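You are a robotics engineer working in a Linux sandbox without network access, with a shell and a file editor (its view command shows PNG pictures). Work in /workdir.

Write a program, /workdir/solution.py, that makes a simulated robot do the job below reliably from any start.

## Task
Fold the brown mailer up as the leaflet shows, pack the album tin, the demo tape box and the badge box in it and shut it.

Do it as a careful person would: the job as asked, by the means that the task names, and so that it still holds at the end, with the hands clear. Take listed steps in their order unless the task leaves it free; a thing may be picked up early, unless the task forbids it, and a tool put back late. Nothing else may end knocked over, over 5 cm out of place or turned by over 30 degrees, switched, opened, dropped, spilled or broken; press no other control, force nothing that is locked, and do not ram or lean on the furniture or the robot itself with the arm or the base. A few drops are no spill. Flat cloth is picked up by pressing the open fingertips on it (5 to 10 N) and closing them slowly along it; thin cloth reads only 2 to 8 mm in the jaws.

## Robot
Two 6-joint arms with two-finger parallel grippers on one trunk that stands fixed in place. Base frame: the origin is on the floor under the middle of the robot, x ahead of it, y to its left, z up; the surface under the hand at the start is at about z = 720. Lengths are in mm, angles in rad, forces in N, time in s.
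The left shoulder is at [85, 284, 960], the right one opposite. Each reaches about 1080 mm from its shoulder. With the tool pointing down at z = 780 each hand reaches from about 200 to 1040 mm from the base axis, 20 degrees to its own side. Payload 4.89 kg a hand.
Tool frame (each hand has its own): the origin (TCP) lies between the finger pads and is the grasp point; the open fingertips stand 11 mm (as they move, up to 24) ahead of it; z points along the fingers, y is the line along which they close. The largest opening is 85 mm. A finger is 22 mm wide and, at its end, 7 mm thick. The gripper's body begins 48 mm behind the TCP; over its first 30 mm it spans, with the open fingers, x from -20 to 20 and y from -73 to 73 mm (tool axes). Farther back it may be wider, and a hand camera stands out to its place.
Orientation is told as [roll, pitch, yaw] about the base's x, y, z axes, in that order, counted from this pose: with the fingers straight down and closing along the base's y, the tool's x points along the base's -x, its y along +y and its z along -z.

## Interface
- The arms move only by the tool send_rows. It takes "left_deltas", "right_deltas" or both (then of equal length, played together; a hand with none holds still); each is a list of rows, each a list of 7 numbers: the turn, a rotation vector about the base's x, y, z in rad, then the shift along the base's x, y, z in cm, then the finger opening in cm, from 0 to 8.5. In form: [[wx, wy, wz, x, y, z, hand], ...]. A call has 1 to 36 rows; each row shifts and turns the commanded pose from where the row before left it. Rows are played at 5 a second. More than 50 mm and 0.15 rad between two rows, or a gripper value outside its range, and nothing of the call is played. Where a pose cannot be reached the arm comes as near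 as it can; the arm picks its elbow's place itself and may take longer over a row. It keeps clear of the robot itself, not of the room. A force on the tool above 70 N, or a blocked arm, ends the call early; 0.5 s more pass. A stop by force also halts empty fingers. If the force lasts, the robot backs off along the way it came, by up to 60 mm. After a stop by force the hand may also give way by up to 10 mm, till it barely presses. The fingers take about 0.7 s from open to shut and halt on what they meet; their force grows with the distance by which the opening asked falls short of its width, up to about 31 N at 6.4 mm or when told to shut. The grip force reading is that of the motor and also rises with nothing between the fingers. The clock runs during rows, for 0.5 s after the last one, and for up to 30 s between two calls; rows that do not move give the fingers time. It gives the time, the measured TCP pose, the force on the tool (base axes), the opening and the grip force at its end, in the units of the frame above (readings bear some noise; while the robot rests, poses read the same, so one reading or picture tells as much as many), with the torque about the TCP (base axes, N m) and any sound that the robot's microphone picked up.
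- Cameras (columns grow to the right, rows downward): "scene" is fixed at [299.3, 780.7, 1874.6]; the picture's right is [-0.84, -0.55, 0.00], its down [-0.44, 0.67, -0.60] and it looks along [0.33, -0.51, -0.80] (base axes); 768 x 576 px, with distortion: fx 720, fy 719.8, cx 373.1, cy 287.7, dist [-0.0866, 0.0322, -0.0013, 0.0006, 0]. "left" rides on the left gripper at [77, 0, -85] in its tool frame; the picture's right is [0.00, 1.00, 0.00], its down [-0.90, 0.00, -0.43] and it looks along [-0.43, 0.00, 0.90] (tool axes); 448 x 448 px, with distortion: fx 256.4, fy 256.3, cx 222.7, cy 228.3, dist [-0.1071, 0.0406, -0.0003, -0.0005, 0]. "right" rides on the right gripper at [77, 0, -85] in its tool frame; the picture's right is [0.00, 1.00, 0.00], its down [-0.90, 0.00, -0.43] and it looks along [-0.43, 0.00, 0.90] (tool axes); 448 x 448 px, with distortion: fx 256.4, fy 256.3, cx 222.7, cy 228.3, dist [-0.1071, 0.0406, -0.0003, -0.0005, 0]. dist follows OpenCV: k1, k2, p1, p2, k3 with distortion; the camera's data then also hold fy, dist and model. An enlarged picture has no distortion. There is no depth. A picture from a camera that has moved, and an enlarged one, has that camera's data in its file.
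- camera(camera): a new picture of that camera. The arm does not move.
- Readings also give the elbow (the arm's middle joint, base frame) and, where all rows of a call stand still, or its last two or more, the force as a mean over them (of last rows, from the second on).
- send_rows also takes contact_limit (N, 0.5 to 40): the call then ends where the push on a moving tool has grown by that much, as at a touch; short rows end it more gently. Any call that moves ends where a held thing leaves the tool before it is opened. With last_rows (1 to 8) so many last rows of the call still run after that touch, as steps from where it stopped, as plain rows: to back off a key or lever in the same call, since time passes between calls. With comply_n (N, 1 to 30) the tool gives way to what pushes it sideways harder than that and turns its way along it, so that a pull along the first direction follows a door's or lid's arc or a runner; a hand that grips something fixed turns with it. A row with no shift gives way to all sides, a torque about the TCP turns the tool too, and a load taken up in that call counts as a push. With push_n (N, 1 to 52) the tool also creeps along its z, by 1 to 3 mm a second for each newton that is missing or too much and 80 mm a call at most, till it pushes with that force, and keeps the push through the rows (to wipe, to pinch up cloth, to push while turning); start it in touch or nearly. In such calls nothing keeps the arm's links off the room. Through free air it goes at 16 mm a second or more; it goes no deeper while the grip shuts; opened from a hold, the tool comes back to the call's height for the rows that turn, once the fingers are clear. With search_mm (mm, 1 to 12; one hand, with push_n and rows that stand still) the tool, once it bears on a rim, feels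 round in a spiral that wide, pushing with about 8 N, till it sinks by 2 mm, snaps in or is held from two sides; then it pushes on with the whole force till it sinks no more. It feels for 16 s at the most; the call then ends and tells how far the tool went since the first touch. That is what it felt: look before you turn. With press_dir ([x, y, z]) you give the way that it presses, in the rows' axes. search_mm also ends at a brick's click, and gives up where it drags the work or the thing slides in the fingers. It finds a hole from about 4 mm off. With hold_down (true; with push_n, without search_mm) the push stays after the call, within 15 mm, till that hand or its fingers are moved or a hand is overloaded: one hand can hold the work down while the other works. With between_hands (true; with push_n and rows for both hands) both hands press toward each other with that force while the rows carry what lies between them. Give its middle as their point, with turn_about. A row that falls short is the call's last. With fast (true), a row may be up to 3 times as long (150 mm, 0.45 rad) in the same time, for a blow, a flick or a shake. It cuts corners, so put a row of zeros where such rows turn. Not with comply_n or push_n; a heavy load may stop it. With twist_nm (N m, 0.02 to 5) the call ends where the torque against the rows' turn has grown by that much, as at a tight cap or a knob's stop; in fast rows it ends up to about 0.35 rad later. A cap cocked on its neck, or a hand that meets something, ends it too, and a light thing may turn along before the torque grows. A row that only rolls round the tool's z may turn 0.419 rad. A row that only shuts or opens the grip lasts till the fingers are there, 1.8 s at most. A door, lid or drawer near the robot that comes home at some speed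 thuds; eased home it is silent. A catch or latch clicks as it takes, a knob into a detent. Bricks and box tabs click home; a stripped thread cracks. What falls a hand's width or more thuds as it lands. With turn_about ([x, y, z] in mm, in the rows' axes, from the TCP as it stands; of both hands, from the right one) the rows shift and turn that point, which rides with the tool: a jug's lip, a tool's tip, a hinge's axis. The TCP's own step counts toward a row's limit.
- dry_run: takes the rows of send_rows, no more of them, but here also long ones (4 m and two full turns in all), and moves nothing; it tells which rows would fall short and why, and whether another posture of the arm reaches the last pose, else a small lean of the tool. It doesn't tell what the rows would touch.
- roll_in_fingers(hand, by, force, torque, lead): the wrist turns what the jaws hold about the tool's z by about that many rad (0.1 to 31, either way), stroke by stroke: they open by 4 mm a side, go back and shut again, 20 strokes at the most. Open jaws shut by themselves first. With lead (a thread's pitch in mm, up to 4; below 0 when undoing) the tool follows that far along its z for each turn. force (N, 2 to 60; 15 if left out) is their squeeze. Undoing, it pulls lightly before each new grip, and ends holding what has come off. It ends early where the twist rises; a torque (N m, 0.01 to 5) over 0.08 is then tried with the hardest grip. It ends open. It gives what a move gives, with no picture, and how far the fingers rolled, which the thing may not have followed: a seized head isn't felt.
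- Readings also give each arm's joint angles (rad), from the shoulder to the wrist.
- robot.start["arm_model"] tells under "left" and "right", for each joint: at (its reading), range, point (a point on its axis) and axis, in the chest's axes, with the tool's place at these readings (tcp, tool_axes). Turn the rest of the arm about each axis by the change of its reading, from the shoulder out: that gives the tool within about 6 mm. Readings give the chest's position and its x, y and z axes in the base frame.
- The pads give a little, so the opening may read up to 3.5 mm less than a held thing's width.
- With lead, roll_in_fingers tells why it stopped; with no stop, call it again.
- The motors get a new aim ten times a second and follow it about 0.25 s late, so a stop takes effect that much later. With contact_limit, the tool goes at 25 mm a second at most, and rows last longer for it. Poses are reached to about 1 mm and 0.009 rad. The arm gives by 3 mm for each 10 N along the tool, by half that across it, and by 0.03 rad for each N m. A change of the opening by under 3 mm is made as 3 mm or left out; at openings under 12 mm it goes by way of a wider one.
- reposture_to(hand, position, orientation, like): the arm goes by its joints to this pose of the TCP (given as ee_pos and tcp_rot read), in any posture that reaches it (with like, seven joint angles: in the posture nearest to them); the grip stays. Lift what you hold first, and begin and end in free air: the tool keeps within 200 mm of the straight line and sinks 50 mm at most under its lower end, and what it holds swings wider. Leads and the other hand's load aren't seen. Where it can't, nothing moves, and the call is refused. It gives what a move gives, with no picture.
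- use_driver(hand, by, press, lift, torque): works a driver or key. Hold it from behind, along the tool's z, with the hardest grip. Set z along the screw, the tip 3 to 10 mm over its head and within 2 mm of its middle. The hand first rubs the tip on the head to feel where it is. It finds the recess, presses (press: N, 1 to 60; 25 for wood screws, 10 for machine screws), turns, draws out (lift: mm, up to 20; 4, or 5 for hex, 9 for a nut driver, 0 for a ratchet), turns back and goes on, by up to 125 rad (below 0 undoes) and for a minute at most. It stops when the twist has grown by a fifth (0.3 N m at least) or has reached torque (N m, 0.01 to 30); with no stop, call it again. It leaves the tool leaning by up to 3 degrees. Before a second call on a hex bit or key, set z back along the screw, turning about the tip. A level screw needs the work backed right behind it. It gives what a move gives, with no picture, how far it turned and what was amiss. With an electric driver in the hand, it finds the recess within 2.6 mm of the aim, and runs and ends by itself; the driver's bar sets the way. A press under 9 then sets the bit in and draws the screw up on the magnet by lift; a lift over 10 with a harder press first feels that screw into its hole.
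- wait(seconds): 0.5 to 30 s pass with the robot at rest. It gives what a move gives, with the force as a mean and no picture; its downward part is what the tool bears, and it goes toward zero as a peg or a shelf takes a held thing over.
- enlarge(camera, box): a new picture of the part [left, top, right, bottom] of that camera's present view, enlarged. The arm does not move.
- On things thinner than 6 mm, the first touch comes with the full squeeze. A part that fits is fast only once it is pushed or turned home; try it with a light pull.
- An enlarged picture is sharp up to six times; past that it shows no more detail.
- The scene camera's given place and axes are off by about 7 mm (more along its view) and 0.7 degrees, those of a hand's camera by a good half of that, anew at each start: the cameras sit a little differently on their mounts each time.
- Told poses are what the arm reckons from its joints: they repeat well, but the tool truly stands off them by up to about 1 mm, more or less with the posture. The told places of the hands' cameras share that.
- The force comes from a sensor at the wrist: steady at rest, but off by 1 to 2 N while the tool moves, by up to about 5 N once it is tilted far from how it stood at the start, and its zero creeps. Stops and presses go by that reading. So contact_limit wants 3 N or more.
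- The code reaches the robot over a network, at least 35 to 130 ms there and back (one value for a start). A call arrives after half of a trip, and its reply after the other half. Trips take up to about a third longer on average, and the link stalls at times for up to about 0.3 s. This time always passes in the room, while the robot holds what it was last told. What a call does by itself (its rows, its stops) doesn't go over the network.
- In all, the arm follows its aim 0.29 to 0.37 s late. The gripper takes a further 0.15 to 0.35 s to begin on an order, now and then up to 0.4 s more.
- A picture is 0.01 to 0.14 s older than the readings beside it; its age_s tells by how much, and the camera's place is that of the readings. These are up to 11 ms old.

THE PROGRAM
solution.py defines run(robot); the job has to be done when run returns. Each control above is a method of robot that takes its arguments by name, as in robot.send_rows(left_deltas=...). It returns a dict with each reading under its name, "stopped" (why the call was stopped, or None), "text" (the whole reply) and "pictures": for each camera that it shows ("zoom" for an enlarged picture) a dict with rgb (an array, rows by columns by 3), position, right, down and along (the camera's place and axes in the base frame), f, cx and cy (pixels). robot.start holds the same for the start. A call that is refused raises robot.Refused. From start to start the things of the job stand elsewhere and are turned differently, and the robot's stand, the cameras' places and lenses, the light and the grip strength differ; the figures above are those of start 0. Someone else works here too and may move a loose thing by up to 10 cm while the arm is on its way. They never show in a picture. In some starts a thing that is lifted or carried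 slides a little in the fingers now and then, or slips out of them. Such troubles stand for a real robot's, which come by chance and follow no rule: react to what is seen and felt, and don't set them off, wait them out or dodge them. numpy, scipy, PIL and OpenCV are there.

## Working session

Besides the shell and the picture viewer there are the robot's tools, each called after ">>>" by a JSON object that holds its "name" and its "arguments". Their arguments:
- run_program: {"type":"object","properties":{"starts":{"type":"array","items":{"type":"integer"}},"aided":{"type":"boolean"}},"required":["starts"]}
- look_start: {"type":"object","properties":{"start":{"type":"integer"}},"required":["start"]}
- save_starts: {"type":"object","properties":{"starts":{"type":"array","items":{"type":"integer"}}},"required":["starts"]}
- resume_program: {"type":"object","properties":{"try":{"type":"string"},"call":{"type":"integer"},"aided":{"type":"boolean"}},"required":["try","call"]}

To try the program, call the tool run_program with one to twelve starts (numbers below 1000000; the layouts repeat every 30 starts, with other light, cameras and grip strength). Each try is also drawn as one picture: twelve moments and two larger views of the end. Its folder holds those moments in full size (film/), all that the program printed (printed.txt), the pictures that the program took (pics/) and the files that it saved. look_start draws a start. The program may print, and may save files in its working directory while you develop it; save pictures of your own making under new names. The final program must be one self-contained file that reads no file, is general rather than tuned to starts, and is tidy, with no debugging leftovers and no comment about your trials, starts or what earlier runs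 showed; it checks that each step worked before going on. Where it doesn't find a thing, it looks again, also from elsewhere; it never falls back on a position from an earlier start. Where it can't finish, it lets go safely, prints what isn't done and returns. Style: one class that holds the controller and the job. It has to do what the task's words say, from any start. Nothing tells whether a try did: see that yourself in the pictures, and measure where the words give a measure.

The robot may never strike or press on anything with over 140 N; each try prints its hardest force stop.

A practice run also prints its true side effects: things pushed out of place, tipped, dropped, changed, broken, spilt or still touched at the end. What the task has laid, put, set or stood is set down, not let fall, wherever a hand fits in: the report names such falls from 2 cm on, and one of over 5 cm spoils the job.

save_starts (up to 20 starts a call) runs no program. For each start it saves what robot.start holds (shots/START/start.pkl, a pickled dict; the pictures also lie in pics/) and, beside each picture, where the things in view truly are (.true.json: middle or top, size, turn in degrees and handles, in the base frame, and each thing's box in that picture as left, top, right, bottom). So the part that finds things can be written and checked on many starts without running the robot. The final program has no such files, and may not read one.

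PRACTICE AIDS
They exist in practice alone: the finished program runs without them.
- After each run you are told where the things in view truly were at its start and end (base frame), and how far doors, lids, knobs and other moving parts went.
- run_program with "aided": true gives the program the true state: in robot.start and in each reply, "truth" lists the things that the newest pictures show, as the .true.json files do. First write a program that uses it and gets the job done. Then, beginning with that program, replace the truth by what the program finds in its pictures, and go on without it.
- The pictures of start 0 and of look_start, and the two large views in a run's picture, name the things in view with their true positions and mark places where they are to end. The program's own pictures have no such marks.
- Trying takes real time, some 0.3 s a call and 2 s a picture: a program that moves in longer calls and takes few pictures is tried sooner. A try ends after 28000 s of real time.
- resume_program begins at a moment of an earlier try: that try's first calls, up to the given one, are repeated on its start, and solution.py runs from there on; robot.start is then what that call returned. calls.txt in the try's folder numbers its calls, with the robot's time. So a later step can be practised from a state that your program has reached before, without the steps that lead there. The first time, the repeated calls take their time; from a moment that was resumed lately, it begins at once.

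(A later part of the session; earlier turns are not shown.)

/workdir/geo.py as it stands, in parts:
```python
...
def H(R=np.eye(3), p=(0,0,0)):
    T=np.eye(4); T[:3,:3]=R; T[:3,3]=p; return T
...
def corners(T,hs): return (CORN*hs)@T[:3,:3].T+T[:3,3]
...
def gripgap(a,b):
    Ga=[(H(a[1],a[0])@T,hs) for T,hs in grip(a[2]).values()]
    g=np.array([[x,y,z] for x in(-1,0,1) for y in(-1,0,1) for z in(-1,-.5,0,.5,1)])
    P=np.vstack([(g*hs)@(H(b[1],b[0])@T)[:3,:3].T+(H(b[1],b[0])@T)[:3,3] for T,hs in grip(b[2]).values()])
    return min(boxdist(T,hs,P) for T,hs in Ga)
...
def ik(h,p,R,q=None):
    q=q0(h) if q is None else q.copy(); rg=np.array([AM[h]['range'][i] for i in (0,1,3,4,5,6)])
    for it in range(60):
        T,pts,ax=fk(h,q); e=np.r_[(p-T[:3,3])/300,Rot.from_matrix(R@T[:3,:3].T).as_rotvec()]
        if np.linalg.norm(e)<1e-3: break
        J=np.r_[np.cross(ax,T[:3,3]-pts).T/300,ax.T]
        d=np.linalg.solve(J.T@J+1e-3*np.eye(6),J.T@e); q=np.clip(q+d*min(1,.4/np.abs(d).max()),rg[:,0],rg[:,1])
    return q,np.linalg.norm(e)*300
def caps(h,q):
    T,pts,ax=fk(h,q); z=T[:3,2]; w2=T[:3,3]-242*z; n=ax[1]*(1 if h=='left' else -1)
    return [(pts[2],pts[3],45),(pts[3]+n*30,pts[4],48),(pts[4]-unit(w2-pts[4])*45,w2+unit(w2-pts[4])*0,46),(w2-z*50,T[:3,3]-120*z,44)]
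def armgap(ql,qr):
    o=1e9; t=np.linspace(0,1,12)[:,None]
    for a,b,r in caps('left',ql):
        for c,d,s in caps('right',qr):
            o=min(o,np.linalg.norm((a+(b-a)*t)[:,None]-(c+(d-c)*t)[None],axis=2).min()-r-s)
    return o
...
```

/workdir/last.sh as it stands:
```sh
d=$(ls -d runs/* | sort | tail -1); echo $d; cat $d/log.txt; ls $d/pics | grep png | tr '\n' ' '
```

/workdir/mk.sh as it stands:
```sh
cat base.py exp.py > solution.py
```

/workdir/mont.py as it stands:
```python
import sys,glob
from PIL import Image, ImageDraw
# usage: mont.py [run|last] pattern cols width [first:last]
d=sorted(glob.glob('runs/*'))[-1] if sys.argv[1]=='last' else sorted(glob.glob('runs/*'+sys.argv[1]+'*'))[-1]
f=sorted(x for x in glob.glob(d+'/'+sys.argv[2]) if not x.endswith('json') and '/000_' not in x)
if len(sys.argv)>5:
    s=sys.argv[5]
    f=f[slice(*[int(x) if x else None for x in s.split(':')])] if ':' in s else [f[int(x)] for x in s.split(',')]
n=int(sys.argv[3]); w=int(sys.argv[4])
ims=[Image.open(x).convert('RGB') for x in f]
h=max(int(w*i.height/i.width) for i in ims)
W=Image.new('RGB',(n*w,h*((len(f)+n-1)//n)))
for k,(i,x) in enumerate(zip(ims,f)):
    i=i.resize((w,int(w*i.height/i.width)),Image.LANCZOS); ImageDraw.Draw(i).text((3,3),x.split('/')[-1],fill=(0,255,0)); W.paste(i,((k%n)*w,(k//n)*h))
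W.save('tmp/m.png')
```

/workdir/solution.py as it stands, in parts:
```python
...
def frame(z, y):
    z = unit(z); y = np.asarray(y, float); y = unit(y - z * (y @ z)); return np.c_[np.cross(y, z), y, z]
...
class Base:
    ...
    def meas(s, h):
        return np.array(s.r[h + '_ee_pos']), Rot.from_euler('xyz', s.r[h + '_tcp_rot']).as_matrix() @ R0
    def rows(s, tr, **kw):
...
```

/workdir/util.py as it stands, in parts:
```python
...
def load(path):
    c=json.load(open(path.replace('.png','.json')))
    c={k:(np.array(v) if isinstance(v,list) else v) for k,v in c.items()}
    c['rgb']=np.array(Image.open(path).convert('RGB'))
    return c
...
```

```bash
cd /workdir && cat > job.py <<'E'
import numpy as np
import cv2
from scipy.spatial.transform import Rotation

HANDS = ("left", "right")
SIDE = {"left": -1, "right": 1}
OTHER = {"left": "right", "right": "left"}
EX, EY, EZ = np.eye(3)
DOWN = np.diag([-1.0, 1.0, -1.0])


def unit(v):
    v = np.asarray(v, float)
    return v / np.linalg.norm(v)


def rigid(R=np.eye(3), p=(0, 0, 0)):
    T = np.eye(4)
    T[:3, :3], T[:3, 3] = R, p
    return T


def shift(x=0.0, y=0.0, z=0.0):
    return rigid(p=(x, y, z))


def turn(axis, deg, about=(0, 0, 0)):
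    R = Rotation.from_rotvec(unit(axis) * np.radians(deg)).as_matrix()
    return rigid(R, np.asarray(about, float) - R @ about)


def apply(T, points):
    return np.asarray(points, float) @ T[:3, :3].T + T[:3, 3]


def tool(point, z, x, at=(0, 0, 0)):
    """Tool pose with its z and (roughly) its x as given and its own point `at` on `point`."""
    z = unit(z)
    y = unit(np.cross(z, x))
    R = np.c_[np.cross(y, z), y, z]
    return rigid(R, np.asarray(point, float) - R @ at)


def sin(deg):
    return np.sin(np.radians(deg))


def cos(deg):
    return np.cos(np.radians(deg))


def reach(opening):
    """How far the fingertips stand ahead of the TCP."""
    return np.sqrt(57 ** 2 - (opening / 2 - 5.5) ** 2) - 32.8


def front(angle):
    return turn(-EX, angle, (0, -61.3, 1.5))


def back(angle):
    return turn(EX, angle, (0, 61.3, 1.5))


def lid(wall, angle):
    return back(wall) @ turn(EX, angle, (0, 133.6, 1.5))


class Job:
    def __init__(self, robot):
        self.robot = robot
        self.last = robot.start
        self.pose = {h: self.measured(h) for h in HANDS}
        self.grip = {h: min(85.0, self.last[h + "_width"]) for h in HANDS}

    def note(self, reply):
        if "left_ee_pos" in reply:
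            self.last = reply
        return reply

    def measured(self, hand):
        R = Rotation.from_euler("xyz", self.last[hand + "_tcp_rot"]).as_matrix()
        return rigid(R @ DOWN, self.last[hand + "_ee_pos"])

    def move(self, paths, step=45.0, spin=0.14, **options):
        """Plays {hand: [(pose, opening), ...]}; the hands reach their n-th waypoints together."""
        rows = {h: [] for h in paths}
        for k in range(max(len(p) for p in paths.values())):
            legs = {}
            for h, path in paths.items():
                T, g = path[k] if k < len(path) else (None, None)
                T = self.pose[h] if T is None else T
                g = self.grip[h] if g is None else g
                w = Rotation.from_matrix(T[:3, :3] @ self.pose[h][:3, :3].T).as_rotvec()
                legs[h] = (w, T[:3, 3] - self.pose[h][:3, 3], self.grip[h], g)
                self.pose[h], self.grip[h] = T, g
            n = max(1, *(int(np.ceil(max(np.linalg.norm(d) / step, np.linalg.norm(w) / spin)))
                         for w, d, _, _ in legs.values()))
            for h, (w, d, g0, g1) in legs.items():
                rows[h] += [[*(w / n), *(d / n / 10), (g0 + (g1 - g0) * (i + 1) / n) / 10] for i in range(n)]
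        for a in range(0, len(next(iter(rows.values()))), 36):
            args = {h + "_deltas": np.array(r[a:a + 36]).tolist() for h, r in rows.items()}
            reply = self.note(self.robot.send_rows(**args, **options))
            if reply["stopped"]:
                for h in paths:
                    self.pose[h] = self.measured(h)
                return reply["stopped"]
        return None

    def go(self, hand, *path, **options):
        return self.move({hand: list(path)}, **options)

    def press(self, hand, force, path, **options):
        stopped = self.go(hand, *path, push_n=force, press_dir=[0, 0, -1], **options)
        self.pose[hand] = self.measured(hand)
        return stopped

    def wall_grip(self, hand, angle):
        """Pinch on the front wall, in the mailer's frame."""
        s = SIDE[hand]
        return front(angle) @ tool((s * 50, -116, 1.5), (-s * sin(25), cos(25), 0), s * EX)

    def drag(self, goal):
        hold = tool((-25, 32, 3), (0, -sin(15), -cos(15)), -EY, (-11, 0, reach(85)))
        self.go("left", (shift(z=90) @ self.box @ hold, 85), (shift(z=5) @ self.box @ hold, 85))
        self.press("left", 12, [(None, None)] * 5)
        self.log("pressed")
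        held = np.linalg.inv(self.box) @ self.pose["left"]
        self.press("left", 12, [(goal @ held, None)], step=20, spin=0.1, hold_down=True)
        self.box = goal
        self.log("dragged")

    def fold_front(self):
        def stick(angle, radius=58):
            point = apply(front(angle), (52, -61.3 - radius, 0))
            return self.box @ tool(point, (0, sin(40), -cos(40)), -EY, (-11, 0, reach(0)))
        ready = stick(-5) @ shift(0, 0, 0)
        ready = self.box @ shift(y=-35) @ np.linalg.inv(self.box) @ ready
        self.go("right", (shift(z=90) @ ready, 0), (ready, 0))
        self.go("right", (stick(-2, 62), 0), step=12)
        self.log("under")
        self.go("right", *[(stick(a), 0) for a in (8, 20, 32, 44, 56, 68, 80, 92, 104, 116, 128, 136, 142, 142)])
        self.log("front")
        self.go("right", *[(stick(a), 0) for a in (125, 105, 85, 65)], (shift(z=70) @ stick(55), 0))
        self.log("rest")

    def take_wall(self, hand, angle):
        grip = self.box @ self.wall_grip(hand, angle)
        self.go(hand, (grip @ shift(z=-60), 45), (grip, 45))
        self.go(hand, (None, 0))
        self.log("pinched")

    def fold_back(self):
        rolled = self.box @ turn(EY, 25, (147, 0, 0))
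        wing = tool((-128, 210, 1.5), (1, -0.1, 0), -EY)
        self.go("left", (shift(z=130) @ self.pose["left"], None))
        self.log("let go")
        ready = rolled @ wing @ shift(z=-70)
        self.go("left", (shift(z=60) @ ready, 70))
        self.go("right", (rolled @ self.wall_grip("right", 75), None), spin=0.08)
        self.log("rolled"); self.shot()
        self.go("left", (ready, 70), (rolled @ wing, 70))
        self.go("left", (None, 0))
        self.log("wing"); self.shot()
        self.go("left", *[(rolled @ lid(a, -a * 50 / 145) @ wing, None) for a in np.linspace(0, 142, 14)[1:]])
        self.log("back"); self.shot()
        self.go("left", *[(rolled @ lid(a, b) @ wing, None) for a, b in ((125, -38), (110, -25), (95, -10), (80, 5), (75, 18), (73, 0))])
        self.log("back rest")
        self.go("left", (None, 50))
        self.go("left", (self.pose["left"] @ shift(z=-70), None))
        self.go("right", (self.box @ self.wall_grip("right", 80), None), spin=0.08)
        self.log("level"); self.shot()
E
cat > dev.py <<'E'


SHORT = {'front wall':'F','back wall':'B','left front ear':'lfe','right front ear':'rfe','left back ear':'lbe','right back ear':'rbe','left outer wall':'Lo','right outer wall':'Ro','left wall top':'Lt','right wall top':'Rt','left inner wall':'Li','right inner wall':'Ri','lid':'lid','left lid wing':'lw','right lid wing':'rw','tuck flap':'tk'}
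class Dev(Job):
    def __init__(s, robot):
        s.truth = {}; s.seen = {}; super().__init__(robot); s.f = open('log.txt', 'w'); s.note(robot.start)
        if 'brown mailer' in s.truth: s.box = s.truebox()
        s.n = 0
    def note(s, r):
        s.n = getattr(s, 'n', 0) + 1
        for t in r.get('truth', None) or []: s.truth[t['name']] = t
        if r.get('stopped') and hasattr(s, 'f'): print('   STOP', r['stopped'][:150], file=s.f, flush=True)
        if hasattr(s, 'f'):
            for l in r.get('text', '').split('\n'):
                if any(w in l for w in ('sound', 'short', 'heard')): print('   |', l[:150], file=s.f, flush=True)
        return super().note(r)
    def truebox(s):
        t = s.truth['brown mailer']; return shift(t['centre'][0], t['centre'][1], 720) @ turn(EZ, t['yaw'])
    def log(s, tag=''):
        r = s.last; o = f"#{s.n} {tag} t{r['t']:.0f}"; B = getattr(s, 'box', np.eye(4)); Bi = np.linalg.inv(B)
        fm = lambda v: ','.join(f'{x:.0f}' for x in v)
        for h in HANDS:
            T = s.measured(h); F = B[:3, :3].T @ r[h + '_wrist_force']
            e = np.linalg.norm(T[:3, 3] - s.pose[h][:3, 3])
            if np.linalg.norm(F) > 2.5: o += f" {h[0].upper()}F[{fm(F)}]"
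            if e > 1.5: o += f" {h[0].upper()}err{e:.0f}"
            if s.grip[h] < 30 and r[h + '_width'] > .3: o += f" {h[0].upper()}w{r[h+'_width']:.1f}"
        for t in r.get('truth', []):
            if t['name'] == 'brown mailer':
                o += f" M[{fm(apply(Bi, t['centre']))}],{t['yaw']:.0f},{t['tilt']}"
            k = SHORT.get(t['name'][13:])
            if k and abs(t['now'] - s.seen.get(k, 0)) > 0.9: o += f" {k}={t['now']:.0f}"; s.seen[k] = t['now']
        print(o, file=s.f, flush=True)
    def shot(s, cam='scene', at=(0, 30, 60), half=170):
        if cam != 'scene': return s.note(s.robot.camera(camera=cam))
        if not hasattr(s, 'sc'):
            s.sc = s.robot.start['pictures'].get('scene') or s.note(s.robot.camera(camera='scene'))['pictures']['scene']
        c = s.sc
        q = np.array([c['right'], c['down'], c['along']]) @ (apply(s.box, at) - c['position'])
        u, v = c['f'] * q[0] / q[2] + c['cx'], c['f'] * q[1] / q[2] + c['cy']; k = half * c['f'] / q[2]
        return s.note(s.robot.enlarge(camera='scene', box=[int(max(0,u - k * 4 / 3)), int(max(0,v - k)), int(min(767,u + k * 4 / 3)), int(min(575,v + k))]))


E
cat > exp.py <<'E'
def run(robot):
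    j = Dev(robot)
    j.drag(shift(630, 250, 720) @ turn(EZ, -90))
    j.fold_front()
    j.take_wall('right', 75)
    j.fold_back()
E
echo 'cat job.py dev.py exp.py > solution.py' > mk.sh
cat > mock.py <<'E'
"""offline check of solution.py: IK, joint limits, arm gap, table clearance"""
import sys,pickle,json,glob,numpy as np,importlib.util
import geo
from scipy.spatial.transform import Rotation as Rot
class Mock:
    class Refused(Exception): pass
    def __init__(s,n):
        s.start=pickle.load(open(f'shots/{n}/start.pkl','rb')); t=json.load(open(f'shots/{n}/pics/000_scene.true.json'))
        s.start['truth']=t if isinstance(t,list) else t.get('things',t)
        s.r={k:v for k,v in s.start.items() if k!='truth'}; s.t=0; s.n=0
        s.T={h:geo.H(Rot.from_euler('xyz',s.r[h+'_tcp_rot']).as_matrix()@geo.R0,s.r[h+'_ee_pos']) for h in('left','right')}
        s.q={h:np.array(s.r[h+'_joint angles'])[[0,1,3,4,5,6]] for h in s.T}; s.w={h:85 for h in s.T}; s.stat={}
    def send_rows(s,left_deltas=None,right_deltas=None,**kw):
        D={h:d for h,d in(('left',left_deltas),('right',right_deltas)) if d}; s.n+=1
        st=s.stat
        def lo(k,v): st[k]=min(st.get(k,1e9),v)
        for i in range(len(next(iter(D.values())))):
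            for h,d in D.items():
                r=np.array(d[i]); assert np.linalg.norm(r[:3])<=.15 and np.linalg.norm(r[3:6])<=5 and -1e-9<=r[6]<=8.5+1e-9,r
                T=s.T[h]; T[:3,:3]=Rot.from_rotvec(r[:3]).as_matrix()@T[:3,:3]; T[:3,3]+=r[3:6]*10; s.w[h]=r[6]*10
                q,e=geo.ik(h,T[:3,3],T[:3,:3],s.q[h]); H=h[0].upper()
                lo(H+'err',-e); lo(H+'dq',-np.abs(q-s.q[h]).max()*100); s.q[h]=q
                lo(H+'j7',np.degrees(3.05-abs(q[5]))); lo(H+'sing',np.degrees(np.arcsin(abs(np.sin(q[4]))))); lo(H+'elb',np.degrees(abs(q[2])))
                C=np.vstack([geo.corners(T@a,b) for a,b in geo.grip(s.w[h]).values()]); C=C[C[:,0]>520]
                if len(C): lo(H+'z',C[:,2].min()-720)
                lo(H+'armz',min(min(a[2],b[2])-r_ for a,b,r_ in geo.caps(h,q))-720)
            lo('arm',geo.armgap(s.q['left'],s.q['right']))
            if np.linalg.norm(s.T['left'][:3,3]-s.T['right'][:3,3])<350:
                lo('grip',geo.gripgap(*[(s.T[h][:3,3],s.T[h][:3,:3],s.w[h]) for h in s.T]))
            s.t+=.2
        s.t+=.6; return s.reply()
    def reply(s):
        for h,T in s.T.items():
            s.r[h+'_ee_pos']=list(T[:3,3]); s.r[h+'_tcp_rot']=list(Rot.from_matrix(T[:3,:3]@geo.R0).as_euler('xyz')); s.r[h+'_width']=max(2,s.w[h])
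        s.r.update(t=s.t,stopped=None,text=''); return dict(s.r)
    def wait(s,**k): return s.reply()
    def camera(s,**k): return s.reply()
    def enlarge(s,**k): return s.reply()
LIM=dict(err=-2,dq=-30,j7=15,sing=20,elb=25,z=10,armz=25,arm=25,grip=20)
sp=importlib.util.spec_from_file_location('sol','solution.py'); m=importlib.util.module_from_spec(sp); sp.loader.exec_module(m)
R=Mock(int(sys.argv[1]) if len(sys.argv)>1 else 0)
def log(j,tag=''):
    print(f'{tag:12s} t{R.t:.0f}',' '.join(f'{k}={v:.0f}' for k,v in R.stat.items() if v<LIM[k.lstrip('LR')])); R.stat={}
m.Dev.log=log; m.Dev.shot=lambda *a,**k:None
m.run(R)
E
sh mk.sh; python3 mock.py 0
```

```text
pressed      t4 Lz=8
dragged      t6 Lz=8
under        t10 
front        t13 
rest         t15 
pinched      t19 
let go       t20 
rolled       t25 
wing         t27 
back         t30 
back rest    t32 
level        t36 
```

>>> {"name": "run_program", "arguments": {"starts": [0], "aided": true}}

```text
start 0: the program ran to its end; ended at 41 s after 23 calls; force stops 0; side effects: none; picture: runs/011_start0/film.png
truly, at the start (base frame, mm): brown mailer middle [718.0, 236.0, 721.0], turned -103.0 degrees; album tin middle [639.0, -85.0, 728.0], turned 43.0 degrees; brown mailer inside top [721.0, 235.0, 723.0], turned -103.0 degrees; demo tape box middle [808.0, -11.0, 728.0], turned -162.0 degrees; badge box middle [939.0, -36.0, 728.0], turned -79.0 degrees; brown mailer left front ear middle [651.0, 373.0, 721.0], turned to -0.0 degrees (shut 90.0, open 0.0); red-dot key middle [678.0, -305.0, 730.0], turned -87.0 degrees; brown mailer front wall middle [623.0, 259.0, 721.0], turned to 0.0 degrees (shut 90.0, open 0.0); brown mailer right inner wall middle [669.0, 33.0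, 721.0], turned to 0.0 degrees (shut 90.0, open 0.0); black-dot key middle [673.0, -370.0, 730.0], turned -92.0 degrees; brown mailer right wall top middle [678.0, 71.0, 721.0], turned to 0.0 degrees (shut 90.0, open 0.0); brown mailer left outer wall middle [748.0, 362.0, 721.0], turned to 0.0 degrees (shut 90.0, open 0.0); purple-dot key middle [848.0, -305.0, 730.0], turned -88.0 degrees; brown mailer right front ear middle [596.0, 144.0, 721.0], turned to -0.0 degrees (shut 90.0, open 0.0); brown mailer left wall top middle [757.0, 401.0, 721.0], turned to 0.0 degrees (shut 90.0, open 0.0); brown mailer left inner wall middle [766.0, 439.0, 721.0], turned to 0.0 degrees (shut 90.0, open 0.0)
truly, at the end (base frame, mm): brown mailer middle [661.0, 248.0, 721.0], turned -99.0 degrees; album tin middle [639.0, -85.0, 728.0], turned 43.0 degrees; brown mailer inside top [665.0, 247.0, 723.0], turned -99.0 degrees; demo tape box middle [808.0, -11.0, 728.0], turned -162.0 degrees; badge box middle [939.0, -36.0, 728.0], turned -79.0 degrees; brown mailer right front ear middle [548.0, 146.0, 722.0], turned to 0.0 degrees (shut 90.0, open 0.0); brown mailer front wall middle [564.0, 263.0, 722.0], turned to 0.2 degrees (shut 90.0, open 0.0); brown mailer right outer wall middle [641.0, 119.0, 722.0], turned to 0.0 degrees (shut 90.0, open 0.0); brown mailer right wall top middle [635.0, 80.0, 722.0], turned to -0.0 degrees (shut 90.0, open 0.0); brown mailer right inner wall middle [629.0, 41.0, 722.0], turned to -0.0 degrees (shut 90.0, open 0.0); brown mailer left front ear middle [583.0, 379.0, 722.0], turned to 0.2 degrees (shut 90.0, open 0.0); brown mailer right back ear middle [739.0, 117.0, 722.0], turned to 0.0 degrees (shut 90.0, open 0.0); brown mailer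 back wall middle [758.0, 233.0, 722.0], turned to 0.0 degrees (shut 90.0, open 0.0); brown mailer left outer wall middle [680.0, 376.0, 722.0], turned to 0.0 degrees (shut 90.0, open 0.0); brown mailer left wall top middle [686.0, 416.0, 722.0], turned to 0.0 degrees (shut 90.0, open 0.0); brown mailer left back ear middle [774.0, 350.0, 722.0], turned to 0.4 degrees (shut 90.0, open 0.0)
truly, parts that move: brown mailer left front ear turns from 90 (shut) to 0 (open) degrees: -0 at the start, -0 to 0.2 on the way, 0.2 at the end; brown mailer front wall turns from 90 (shut) to 0 (open) degrees: 0 at the start, 0 to 0.2 on the way, 0.2 at the end; brown mailer right inner wall turns from 90 (shut) to 0 (open) degrees: 0 at the start, 0 to 0 on the way, -0 at the end; brown mailer right wall top turns from 90 (shut) to 0 (open) degrees: 0 at the start, 0 to 0 on the way, -0 at the end; brown mailer left outer wall turns from 90 (shut) to 0 (open) degrees: 0 at the start, 0 to 0.1 on the way, 0 at the end; brown mailer right front ear turns from 90 (shut) to 0 (open) degrees: -0 at the start, -0 to -0 on the way, 0 at the end; brown mailer left wall top turns from 90 (shut) to 0 (open) degrees: 0 at the start, 0 to 0 on the way, 0 at the end; brown mailer left inner wall turns from 90 (shut) to 0 (open) degrees: 0 at the start, 0 to 0 on the way, -0 at the end
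```

```bash
cd /workdir && sh last.sh; python3 mont.py last 'film/*.png' 4 380
```

```text
runs/011_start0
#2 pressed t4 LF[1,-4,11] M[-0,0,1],-103,0
#3 dragged t6 LF[2,4,9] M[2,31,1],-99,0
#5 under t10 LF[2,1,12] M[2,31,1],-99,0
#6 front t14 LF[2,0,12] M[2,31,1],-99,0
#7 rest t16 LF[2,1,12] M[2,31,1],-99,0
#9 pinched t21 LF[2,0,12] M[2,31,1],-99,0
   STOP stopped in row 3 (left hand): the held thing left the tool; the commanded pose is now the measured one
#10 let go t22 M[2,31,1],-99,0
#12 rolled t27 M[2,31,1],-99,0
#15 wing t30 M[2,31,1],-99,0
#17 back t34 M[2,31,1],-99,0
#19 back rest t36 M[2,31,1],-99,0
#22 level t41 M[2,31,1],-99,0
000_left.png 000_right.png 000_scene.png 017_zoom.png 021_zoom.png 023_zoom.png 029_zoom.png 
```

View /workdir/runs/011_start0/film.png

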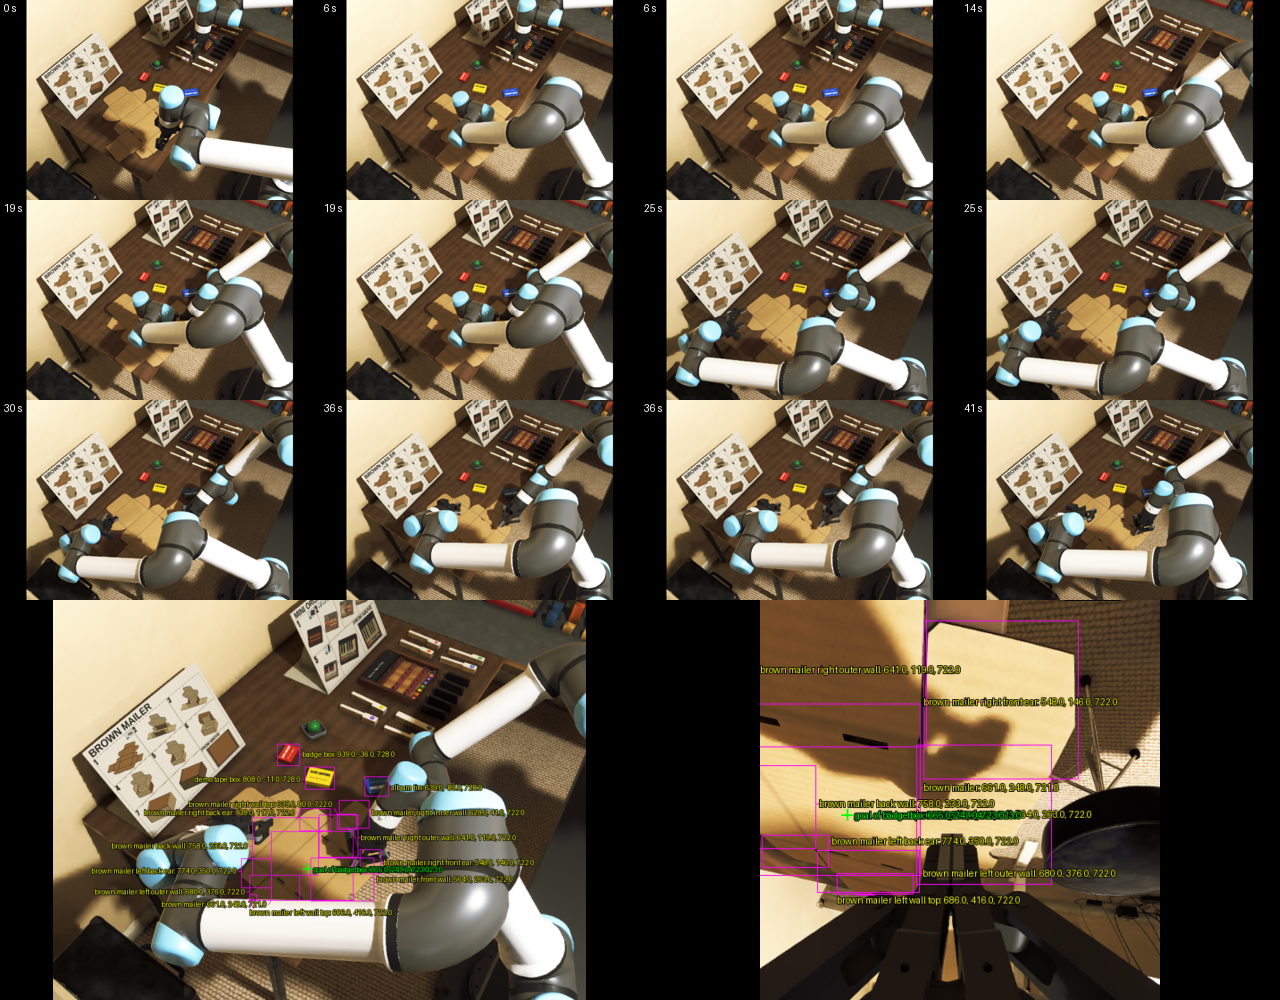

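```bash
cd /workdir && cat > exp.py <<'E'
def run(robot):
    j = Dev(robot)
    def trial(tag, lean, w, force, d, ang, step, mode='push'):
        j.box = j.truebox()
        hold = tool((0, 32, 3), (0, -sin(lean), -cos(lean)), -EY, (-11 if lean else 0, 0, reach(w)))
        j.go("left", (shift(z=25) @ j.box @ hold, w), (shift(z=3) @ j.box @ hold, w))
        j.press("left", force, [(None, None)] * 6)
        j.log(tag + ' pressed')
        held = np.linalg.inv(j.box) @ j.pose["left"]
        j.box = shift(x=d) @ j.box @ turn(EZ, ang)
        if mode == 'push': j.press("left", force, [(j.box @ held, None)], step=step, spin=step/200)
        else: j.go("left", (j.box @ held, None), step=step, spin=step/200)
        j.log('    dragged')
        j.go("left", (shift(z=15) @ j.pose['left'], None))
    trial('vert 12 slow', 0, 85, 12, -60, 12, 8)
    trial('vert 12 slow back', 0, 85, 12, 60, -12, 8)
    trial('vert 12 fast', 0, 85, 12, -60, 12, 20)
    trial('vert 25 fast back', 0, 85, 25, 60, -12, 20)
    trial('vert 12 pos', 0, 85, 12, -60, 12, 20, 'pos')
    trial('vert 5 pos back', 0, 85, 5, 60, -12, 20, 'pos')
    trial('lean 12 pos', 15, 85, 12, -60, 12, 8, 'pos')
    trial('vert 60 pos back', 0, 60, 12, 60, -12, 8, 'pos')
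    trial('vert 12 no turn', 0, 85, 12, -60, 0, 8, 'pos')
    trial('vert 12 only turn', 0, 85, 12, 0, 20, 8, 'pos')
E
sh mk.sh
```

```text
(no output)
```

>>> {"name": "run_program", "arguments": {"starts": [0], "aided": true}}

```text
start 0: the program ran to its end; ended at 62 s after 40 calls; force stops 1, the hardest at 70 N; side effects: none; picture: runs/012_start0/film.png
truly, at the start (base frame, mm): brown mailer middle [718.0, 236.0, 721.0], turned -103.0 degrees; album tin middle [639.0, -85.0, 728.0], turned 43.0 degrees; brown mailer inside top [721.0, 235.0, 723.0], turned -103.0 degrees; demo tape box middle [808.0, -11.0, 728.0], turned -162.0 degrees; badge box middle [939.0, -36.0, 728.0], turned -79.0 degrees; brown mailer left front ear middle [651.0, 373.0, 721.0], turned to -0.0 degrees (shut 90.0, open 0.0); red-dot key middle [678.0, -305.0, 730.0], turned -87.0 degrees; brown mailer front wall middle [623.0, 259.0, 721.0], turned to 0.0 degrees (shut 90.0, open 0.0); brown mailer right inner wall middle [669.0, 33.0, 721.0], turned to 0.0 degrees (shut 90.0, open 0.0); black-dot key middle [673.0, -370.0, 730.0], turned -92.0 degrees; brown mailer right wall top middle [678.0, 71.0, 721.0], turned to 0.0 degrees (shut 90.0, open 0.0); brown mailer left outer wall middle [748.0, 362.0, 721.0], turned to 0.0 degrees (shut 90.0, open 0.0); purple-dot key middle [848.0, -305.0, 730.0], turned -88.0 degrees; brown mailer right front ear middle [596.0, 144.0, 721.0], turned to -0.0 degrees (shut 90.0, open 0.0); brown mailer left wall top middle [757.0, 401.0, 721.0], turned to 0.0 degrees (shut 90.0, open 0.0); brown mailer left inner wall middle [766.0, 439.0, 721.0], turned to 0.0 degrees (shut 90.0, open 0.0)
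truly, at the end (base frame, mm): brown mailer middle [604.0, 244.0, 721.0], turned -97.0 degrees; album tin middle [639.0, -85.0, 728.0], turned 43.0 degrees; brown mailer inside top [608.0, 244.0, 723.0], turned -97.0 degrees; demo tape box middle [808.0, -11.0, 728.0], turned -162.0 degrees; badge box middle [939.0, -36.0, 728.0], turned -79.0 degrees; brown mailer back wall middle [701.0, 232.0, 721.0], turned to 0.0 degrees (shut 90.0, open 0.0); brown mailer left outer wall middle [620.0, 373.0, 722.0], turned to 0.0 degrees (shut 90.0, open 0.0); brown mailer front wall middle [507.0, 257.0, 722.0], turned to 0.2 degrees (shut 90.0, open 0.0); brown mailer left back ear middle [715.0, 349.0, 722.0], turned to 0.4 degrees (shut 90.0, open 0.0); brown mailer right outer wall middle [587.0, 115.0, 722.0], turned to 0.0 degrees (shut 90.0, open 0.0); brown mailer right back ear middle [685.0, 115.0, 722.0], turned to 0.5 degrees (shut 90.0, open 0.0); brown mailer left wall top middle [625.0, 413.0, 722.0], turned to 0.0 degrees (shut 90.0, open 0.0); brown mailer left front ear middle [523.0, 373.0, 722.0], turned to 0.4 degrees (shut 90.0, open 0.0); brown mailer lid middle [797.0, 220.0, 721.0], turned to -0.0 degrees (shut 90.0, open 0.0); brown mailer right front ear middle [493.0, 140.0, 722.0], turned to 0.5 degrees (shut 90.0, open 0.0); brown mailer right wall top middle [582.0, 76.0, 722.0], turned to -0.0 degrees (shut 90.0, open 0.0)
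truly, parts that move: brown mailer left front ear turns from 90 (shut) to 0 (open) degrees: -0 at the start, -0 to 0.5 on the way, 0.4 at the end; brown mailer front wall turns from 90 (shut) to 0 (open) degrees: 0 at the start, 0 to 0.2 on the way, 0.2 at the end; brown mailer right inner wall turns from 90 (shut) to 0 (open) degrees: 0 at the start, 0 to 0 on the way, 0 at the end; brown mailer right wall top turns from 90 (shut) to 0 (open) degrees: 0 at the start, -0.1 to 0 on the way, -0 at the end; brown mailer left outer wall turns from 90 (shut) to 0 (open) degrees: 0 at the start, 0 to 0.4 on the way, 0 at the end; brown mailer right front ear turns from 90 (shut) to 0 (open) degrees: -0 at the start, -0 to 0.5 on the way, 0.5 at the end; brown mailer left wall top turns from 90 (shut) to 0 (open) degrees: 0 at the start, 0 to 0 on the way, 0 at the end; brown mailer left inner wall turns from 90 (shut) to 0 (open) degrees: 0 at the start, 0 to 0 on the way, 0 at the end
```

```bash
cd /workdir && sh last.sh
```

```text
runs/012_start0
#2 vert 12 slow pressed t5 LF[0,-4,11] M[-0,0,1],-103,0
#3     dragged t7 LF[0,5,7] M[-3,12,1],-98,0
   STOP stopped in row 1 (left hand): the held thing left the tool; the commanded pose is now the measured one
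#6 vert 12 slow back pressed t11 LF[-0,-4,11] M[0,0,1],-98,0
#7     dragged t13 LF[1,-5,10] M[7,-11,1],-104,0
   STOP stopped in row 1 (left hand): the held thing left the tool; the commanded pose is now the measured one
#10 vert 12 fast pressed t17 LF[1,-5,13] M[0,0,1],-104,0
#11     dragged t18 LF[1,4,8] M[-3,21,1],-99,0
#14 vert 25 fast back pressed t22 LF[-0,-9,24] M[-1,-0,1],-99,0
   STOP stopped in row 3 (left hand): the force on the tool passed its limit at 70 N (the readings are from after the stop); the commanded pose is now the mea
#15     dragged t24 LF[1,-2,4] M[18,-45,1],-101,0
#18 vert 12 pos pressed t28 LF[1,-4,11] M[-0,0,1],-101,0
#19     dragged t29 LF[0,3,9] Lerr3 M[-3,18,1],-96,0
#22 vert 5 pos back pressed t33 LF[0,-2,5] M[-0,1,1],-96,0
#23     dragged t34 LF[0,-4,6] M[10,-27,2],-100,0
#26 lean 12 pos pressed t39 LF[1,-5,12] M[0,0,1],-100,0
#27     dragged t41 LF[1,3,5] Lerr3 M[-2,16,1],-97,0
   STOP stopped in row 1 (left hand): the held thing left the tool; the commanded pose is now the measured one
#30 vert 60 pos back pressed t45 LF[0,-4,12] M[0,-0,1],-97,0
   STOP stopped in row 4 (left hand): the held thing left the tool; the commanded pose is now the measured one
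#31     dragged t47 LF[1,-1,3] M[15,-39,1],-99,0
#34 vert 12 no turn pressed t52 LF[0,-4,12] M[-0,0,1],-99,0
#35     dragged t54 LF[-0,3,6] Lerr3 M[-4,15,1],-98,0
   STOP stopped in row 1 (left hand): the held thing left the tool; the commanded pose is now the measured one
#38 vert 12 only turn pressed t58 LF[0,-3,11] M[0,0,1],-98,0
#39     dragged t61 LF[3,-3,9] M[-1,2,1],-97,0
000_left.png 000_right.png 000_scene.png 
```

```bash
cd /workdir && cat > exp.py <<'E'
def run(robot):
    j = Dev(robot)
    def fine(h):
        F = j.last[h + '_wrist_force']; p = j.last[h + '_ee_pos']; t = j.truth['brown mailer']
        print('      ', h[0], np.round(p, 1), np.round(F, 1), t['centre'], t['yaw'], file=j.f, flush=True)
    def trial(tag, w, force, d, step, n=4):
        j.box = j.truebox()
        hold = tool((0, 0, 3), -EZ, -EY, (0, 0, reach(w)))
        j.go("left", (shift(z=25) @ j.box @ hold, w), (shift(z=3) @ j.box @ hold, w))
        j.press("left", force, [(None, None)] * 6)
        j.log(tag + ' pressed'); fine('left')
        for i in range(n):
            j.press("left", force, [(shift(*d) @ j.pose['left'], None)], step=step); fine('left')
        for k in range(2): j.go("left", (shift(z=10) @ j.pose['left'], None))
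    trial('closed 8', 0, 8, (-12, 0), 4)
    trial('closed 3', 0, 3, (12, 0), 4)
    trial('closed 8 side', 0, 8, (0, 12), 4)
    trial('closed 4 long', 0, 4, (-50, 0), 6, 1)
    # two hands
    for ang, d, force in ((20, (0, 0), 5), (-20, (40, -40), 5), (13, (-70, 0), 8)):
        j.box = j.truebox()
        P = {'left': np.array([-130, 0, 3.]), 'right': np.array([150, 0, 3.])}
        at = lambda B, h, z: tool(apply(B, P[h]) + [0, 0, z], -EZ, -EX, (0, 0, reach(0)))
        j.move({h: [(at(j.box, h, 40), 0), (at(j.box, h, 3), 0)] for h in HANDS})
        j.move({h: [(None, None)] * 6 for h in HANDS}, push_n=force, press_dir=[0, 0, -1])
        for h in HANDS: j.pose[h] = j.measured(h); fine(h)
        dz = {h: j.pose[h][2, 3] - at(j.box, h, 0)[2, 3] for h in HANDS}
        B0 = j.box
        Bs = [shift(d[0] * k, d[1] * k) @ B0 @ turn(EZ, ang * k) for k in (.25, .5, .75, 1)]
        j.move({h: [(at(B, h, dz[h]), 0) for B in Bs] for h in HANDS}, step=7, push_n=force, press_dir=[0, 0, -1])
        j.box = Bs[-1]; j.log('two hands')
        for h in HANDS: j.pose[h] = j.measured(h); fine(h)
        for k in range(2): j.move({h: [(shift(z=10) @ j.pose[h], 0)] for h in HANDS})
E
sh mk.sh
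```

```text
(no output)
```

>>> {"name": "run_program", "arguments": {"starts": [0], "aided": true}}

```text
start 0: the program ran to its end; ended at 66 s after 44 calls; force stops 0; side effects: none; picture: runs/013_start0/film.png
truly, at the start (base frame, mm): brown mailer middle [718.0, 236.0, 721.0], turned -103.0 degrees; album tin middle [639.0, -85.0, 728.0], turned 43.0 degrees; brown mailer inside top [721.0, 235.0, 723.0], turned -103.0 degrees; demo tape box middle [808.0, -11.0, 728.0], turned -162.0 degrees; badge box middle [939.0, -36.0, 728.0], turned -79.0 degrees; brown mailer left front ear middle [651.0, 373.0, 721.0], turned to -0.0 degrees (shut 90.0, open 0.0); red-dot key middle [678.0, -305.0, 730.0], turned -87.0 degrees; brown mailer front wall middle [623.0, 259.0, 721.0], turned to 0.0 degrees (shut 90.0, open 0.0); brown mailer right inner wall middle [669.0, 33.0, 721.0], turned to 0.0 degrees (shut 90.0, open 0.0); black-dot key middle [673.0, -370.0, 730.0], turned -92.0 degrees; brown mailer right wall top middle [678.0, 71.0, 721.0], turned to 0.0 degrees (shut 90.0, open 0.0); brown mailer left outer wall middle [748.0, 362.0, 721.0], turned to 0.0 degrees (shut 90.0, open 0.0); purple-dot key middle [848.0, -305.0, 730.0], turned -88.0 degrees; brown mailer right front ear middle [596.0, 144.0, 721.0], turned to -0.0 degrees (shut 90.0, open 0.0); brown mailer left wall top middle [757.0, 401.0, 721.0], turned to 0.0 degrees (shut 90.0, open 0.0); brown mailer left inner wall middle [766.0, 439.0, 721.0], turned to 0.0 degrees (shut 90.0, open 0.0)
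truly, at the end (base frame, mm): brown mailer middle [675.0, 232.0, 722.0], turned -100.0 degrees; album tin middle [639.0, -85.0, 728.0], turned 43.0 degrees; brown mailer inside top [679.0, 231.0, 723.0], turned -100.0 degrees; demo tape box middle [808.0, -11.0, 728.0], turned -162.0 degrees; badge box middle [939.0, -36.0, 728.0], turned -79.0 degrees; brown mailer right wall top middle [645.0, 65.0, 722.0], turned to 0.4 degrees (shut 90.0, open 0.0); brown mailer right outer wall middle [652.0, 104.0, 722.0], turned to 0.0 degrees (shut 90.0, open 0.0); brown mailer left outer wall middle [699.0, 360.0, 721.0], turned to -0.0 degrees (shut 90.0, open 0.0); brown mailer left front ear middle [601.0, 365.0, 722.0], turned to 0.0 degrees (shut 90.0, open 0.0); brown mailer right inner wall middle [638.0, 26.0, 722.0], turned to -0.0 degrees (shut 90.0, open 0.0); brown mailer left wall top middle [706.0, 399.0, 722.0], turned to 0.3 degrees (shut 90.0, open 0.0); brown mailer left inner wall middle [713.0, 438.0, 722.0], turned to -0.0 degrees (shut 90.0, open 0.0); brown mailer right front ear middle [559.0, 134.0, 722.0], turned to 0.0 degrees (shut 90.0, open 0.0); brown mailer right back ear middle [749.0, 99.0, 722.0], turned to 0.0 degrees (shut 90.0, open 0.0); brown mailer front wall middle [579.0, 249.0, 722.0], turned to 0.0 degrees (shut 90.0, open 0.0); brown mailer left back ear middle [791.0, 330.0, 722.0], turned to 0.0 degrees (shut 90.0, open 0.0)
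truly, parts that move: brown mailer left front ear turns from 90 (shut) to 0 (open) degrees: -0 at the start, -0 to -0 on the way, 0 at the end; brown mailer front wall turns from 90 (shut) to 0 (open) degrees: 0 at the start, 0 to 0 on the way, 0 at the end; brown mailer right inner wall turns from 90 (shut) to 0 (open) degrees: 0 at the start, 0 to 0 on the way, -0 at the end; brown mailer right wall top turns from 90 (shut) to 0 (open) degrees: 0 at the start, 0 to 0.4 on the way, 0.4 at the end; brown mailer left outer wall turns from 90 (shut) to 0 (open) degrees: 0 at the start, 0 to 0 on the way, -0 at the end; brown mailer right front ear turns from 90 (shut) to 0 (open) degrees: -0 at the start, -0 to -0 on the way, 0 at the end; brown mailer left wall top turns from 90 (shut) to 0 (open) degrees: 0 at the start, 0 to 0.3 on the way, 0.3 at the end; brown mailer left inner wall turns from 90 (shut) to 0 (open) degrees: 0 at the start, 0 to 0 on the way, -0 at the end
```

```bash
cd /workdir && sh last.sh
```

```text
runs/013_start0
#2 closed 8 pressed t5 LF[0,-2,6] M[-0,0,1],-103,0
       l [717.6 235.2 746.9] [-2.2  0.3  6.5] [718.0, 236.0, 721.0] -103.0
       l [707.9 235.7 747. ] [3.2 0.  6.2] [713.0, 236.0, 721.0] -103.0
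       l [696.4 235.8 746.9] [4.2 0.  8.3] [709.0, 236.0, 721.0] -103.0
       l [683.9 235.9 747. ] [3.4 0.1 7.4] [704.0, 236.0, 721.0] -103.0
       l [672.2 235.9 746.9] [ 4.3 -0.3  9. ] [698.0, 236.0, 721.0] -103.0
#10 closed 3 pressed t15 LF[0,-2,3] M[0,0,1],-103,0
       l [695.2 236.  747.1] [-1.6  0.1  3.1] [698.0, 236.0, 721.0] -103.0
       l [706.8 235.7 747. ] [-2.5  0.4  2.7] [702.0, 236.0, 721.0] -103.0
       l [719.2 235.9 747. ] [-2.2 -0.8  2.3] [706.0, 236.0, 721.0] -103.0
       l [731.1 235.4 747. ] [-2.9 -0.5  3.4] [711.0, 236.0, 721.0] -103.0
       l [742.7 236.2 747.2] [-2.2 -0.9  2.5] [715.0, 236.0, 721.0] -103.0
#18 closed 8 side pressed t25 LF[1,-3,9] M[0,0,1],-103,0
       l [715.2 235.5 746.9] [-3.3  0.1  8.7] [715.0, 236.0, 721.0] -103.0
       l [715.8 246.5 746.9] [-1.1 -3.9  7.3] [716.0, 241.0, 721.0] -104.0
       l [715.8 258.  747. ] [-0.1 -3.9  6.5] [717.0, 246.0, 721.0] -104.0
       l [716.2 270.8 746.8] [-0.6 -4.7  7.6] [718.0, 251.0, 721.0] -104.0
       l [715.8 283.  746.9] [-2.  -3.4  6.4] [718.0, 257.0, 721.0] -104.0
#26 closed 4 long pressed t35 LF[0,-1,4] M[0,0,1],-104,0
       l [718.1 257.6 747. ] [-1.5  0.   4.5] [718.0, 257.0, 721.0] -104.0
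       l [666.9 257.7 747. ] [ 1.3 -0.1  2.6] [697.0, 257.0, 721.0] -104.0
       l [727.6 383.2 746.9] [-1.5 -0.3  4.4] [696.0, 257.0, 721.0] -104.0
       r [660.  111.5 746.5] [ 0.  -1.   4.2] [696.0, 257.0, 721.0] -104.0
#32 two hands t46 LF[0,3,5] RF[-1,-3,5] M[0,1,1],-94,0
       l [683.8 386.8 747. ] [2.9 0.2 5.4] [697.0, 257.0, 721.0] -94.0
       r [710.9 107.9 746.6] [-2.6  0.5  4.8] [697.0, 257.0, 721.0] -94.0
       l [704.8 386.5 746.9] [-1.5  0.   4.1] [697.0, 257.0, 721.0] -94.0
       r [686.5 107.5 746.6] [-0.7 -0.8  4.5] [697.0, 257.0, 721.0] -94.0
#37 two hands t55 LF[0,-3,5] RF[-3,-0,5] Rerr2 M[-7,-21,2],-105,0
       l [789.4 336.  747.1] [-3.2  1.1  5.1] [721.0, 232.0, 722.0] -105.0
       r [677.4  80.5 746.5] [0.8 2.6 5.4] [721.0, 232.0, 722.0] -105.0
       l [754.4 356.8 747. ] [-2.8 -0.7  8. ] [721.0, 232.0, 721.0] -105.0
       r [681.7  86.3 746.4] [-2.4 -1.7  9.2] [721.0, 232.0, 721.0] -105.0
#42 two hands t64 LF[-1,5,10] Lerr3 RF[1,4,8] M[-1,25,2],-100,0
       l [658.1 362.  746.7] [4.7 0.6 9.5] [676.0, 232.0, 722.0] -100.0
       r [647.2  82.4 746.4] [ 3.7 -1.5  8.1] [676.0, 232.0, 722.0] -100.0
000_left.png 000_right.png 000_scene.png 
```

```bash
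cd /workdir
python3 - <<'E'
import re
s=open('job.py').read()
a=s.index('    def move(self'); b=s.index('    def go(self')
s=s[:a]+'''    def move(self, paths, step=45.0, spin=0.14, **options):
        """Plays {hand: [(pose, opening), ...]}; the hands reach their n-th waypoints together."""
        track = {h: [(self.pose[h], self.grip[h])] for h in paths}
        for k in range(max(len(p) for p in paths.values())):
            legs = {}
            for h, path in paths.items():
                (A, g0), (B, g1) = track[h][-1], path[k] if k < len(path) else (None, None)
                legs[h] = (A, A if B is None else B, g0, g0 if g1 is None else g1)
            n = int(np.ceil(max(1, *(np.linalg.norm(row[:3]) / spin for row in (delta(*l[:2]) for l in legs.values())),
                                *(np.linalg.norm(delta(*l[:2])[3:]) / step for l in legs.values()))))
            for h, (A, B, g0, g1) in legs.items():
                track[h] += [(between(A, B, i / n), g0 + (g1 - g0) * i / n) for i in range(1, n + 1)]
        for a in range(1, len(next(iter(track.values()))), 36):
            args = {}
            for h in paths:
                args[h + "_deltas"] = []
                for T, g in track[h][a:a + 36]:
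                    row = delta(self.pose[h], T)
                    args[h + "_deltas"].append([float(v) for v in (*row[:3], *(row[3:] / 10), g / 10)])
                    self.pose[h], self.grip[h] = T, g
            stopped = self.note(self.robot.send_rows(**args, **options))["stopped"]
            if stopped:
                for h in paths:
                    self.pose[h] = self.measured(h)
                return stopped
        return None

    def lift(self, hands, height):
        goal = {h: [(shift(z=height) @ self.pose[h], None)] for h in hands}
        if self.move(goal):
            self.move(goal)

'''+s[b:]
s=s.replace('''def sin(deg):''','''def delta(A, B):
    """Rotation vector and shift that take pose A to pose B."""
    return np.r_[Rotation.from_matrix(B[:3, :3] @ A[:3, :3].T).as_rotvec(), B[:3, 3] - A[:3, 3]]


def between(A, B, part):
    d = delta(A, B) * part
    return rigid(Rotation.from_rotvec(d[:3]).as_matrix() @ A[:3, :3], A[:3, 3] + d[3:])


def sin(deg):''')
a=s.index('    def drag(self'); b=s.index('    def fold_front')
s=s[:a]+'''    def slide_blank(self, goal):
        """Cages the flat blank by two opposite inner corners and slides it toward `goal`."""
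        way = [between(self.box, goal, k / 20) for k in range(21)]
        best = (-1,)
        for corner in ((-1, 1), (1, 1), (-1, -1), (1, -1)):
            spots = {h: -SIDE[h] * np.array([*corner, 0]) * (154, 73, 0) for h in HANDS}
            count = 0
            for T in way:
                at = {h: apply(T, spots[h]) for h in HANDS}
                if at["left"][1] < at["right"][1] or any(np.hypot(*(at[h] - ARM_FOOT[h])[:2]) > 890 for h in HANDS):
                    break
                count += 1
            if count > best[0]:
                best = (count, spots)
        count, spots = best
        facing = -EY if way[count // 2][0, 1] > 0 else EY

        def tip(hand, T, gap, height):
            return T @ tool(spots[hand] + np.sign(spots[hand]) * gap + height * EZ, -EZ, facing, (0, 0, reach(0))), 0

        self.move({h: [tip(h, self.box, 14, 80), tip(h, self.box, 14, 8)] for h in HANDS})
        self.move({h: [tip(h, self.box, 14, 0.4), tip(h, self.box, 14, 0.4), tip(h, self.box, 2.5, 0.4)] for h in HANDS}, step=8)
        self.log("caged")
        self.move({h: [tip(h, T, 2.5, 0.4) for T in way[2:count:2]] for h in HANDS}, step=12, spin=0.07)
        self.box = way[(count - 1) // 2 * 2]
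        self.log("slid")
        self.move({h: [tip(h, self.box, 6, 0.4), tip(h, self.box, 6, 90)] for h in HANDS})
        self.log("off")

    def hold_base(self):
        hold = tool((-25, 32, 3), (0, -sin(15), -cos(15)), -EY, (-11, 0, reach(85)))
        self.go("left", (shift(z=60) @ self.box @ hold, 85), (shift(z=3) @ self.box @ hold, 85))
        self.press("left", 15, [(None, None)] * 5, hold_down=True)
        self.log("pressed")

'''+s[b:]
s=s.replace('''        self.go("left", (shift(z=130) @ self.pose["left"], None))
''','''        self.lift(["left"], 130)
''')
s=s.replace('EX, EY, EZ =','ARM_FOOT = {"left": np.array([60, 420, 960]), "right": np.array([60, -420, 960])}\nEX, EY, EZ =')
s=s.replace("        ready = stick(-5) @ shift(0, 0, 0)\n        ready = self.box @ shift(y=-35) @ np.linalg.inv(self.box) @ ready\n","        ready = shift(*(-35 * self.box[:3, 1])) @ stick(-5)\n")
open('job.py','w').write(s)
E
cat > exp.py <<'E'
def run(robot):
    j = Dev(robot)
    j.slide_blank(shift(630, 260, 720) @ turn(EZ, -90))
    if 'truth' in j.last: j.box = j.truebox()
    j.hold_base()
    j.fold_front()
    j.take_wall('right', 75)
    j.fold_back()
E
sh mk.sh; python3 mock.py 0
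```

```text
caged        t4 Lz=0 Rz=0
slid         t9 Lz=0 Rz=0
off          t10 Lz=0 Rz=0
pressed      t13 Lz=6
under        t17 
front        t20 
rest         t22 
pinched      t26 
let go       t27 
rolled       t31 
wing         t34 
back         t37 
back rest    t39 
level        t43 
```

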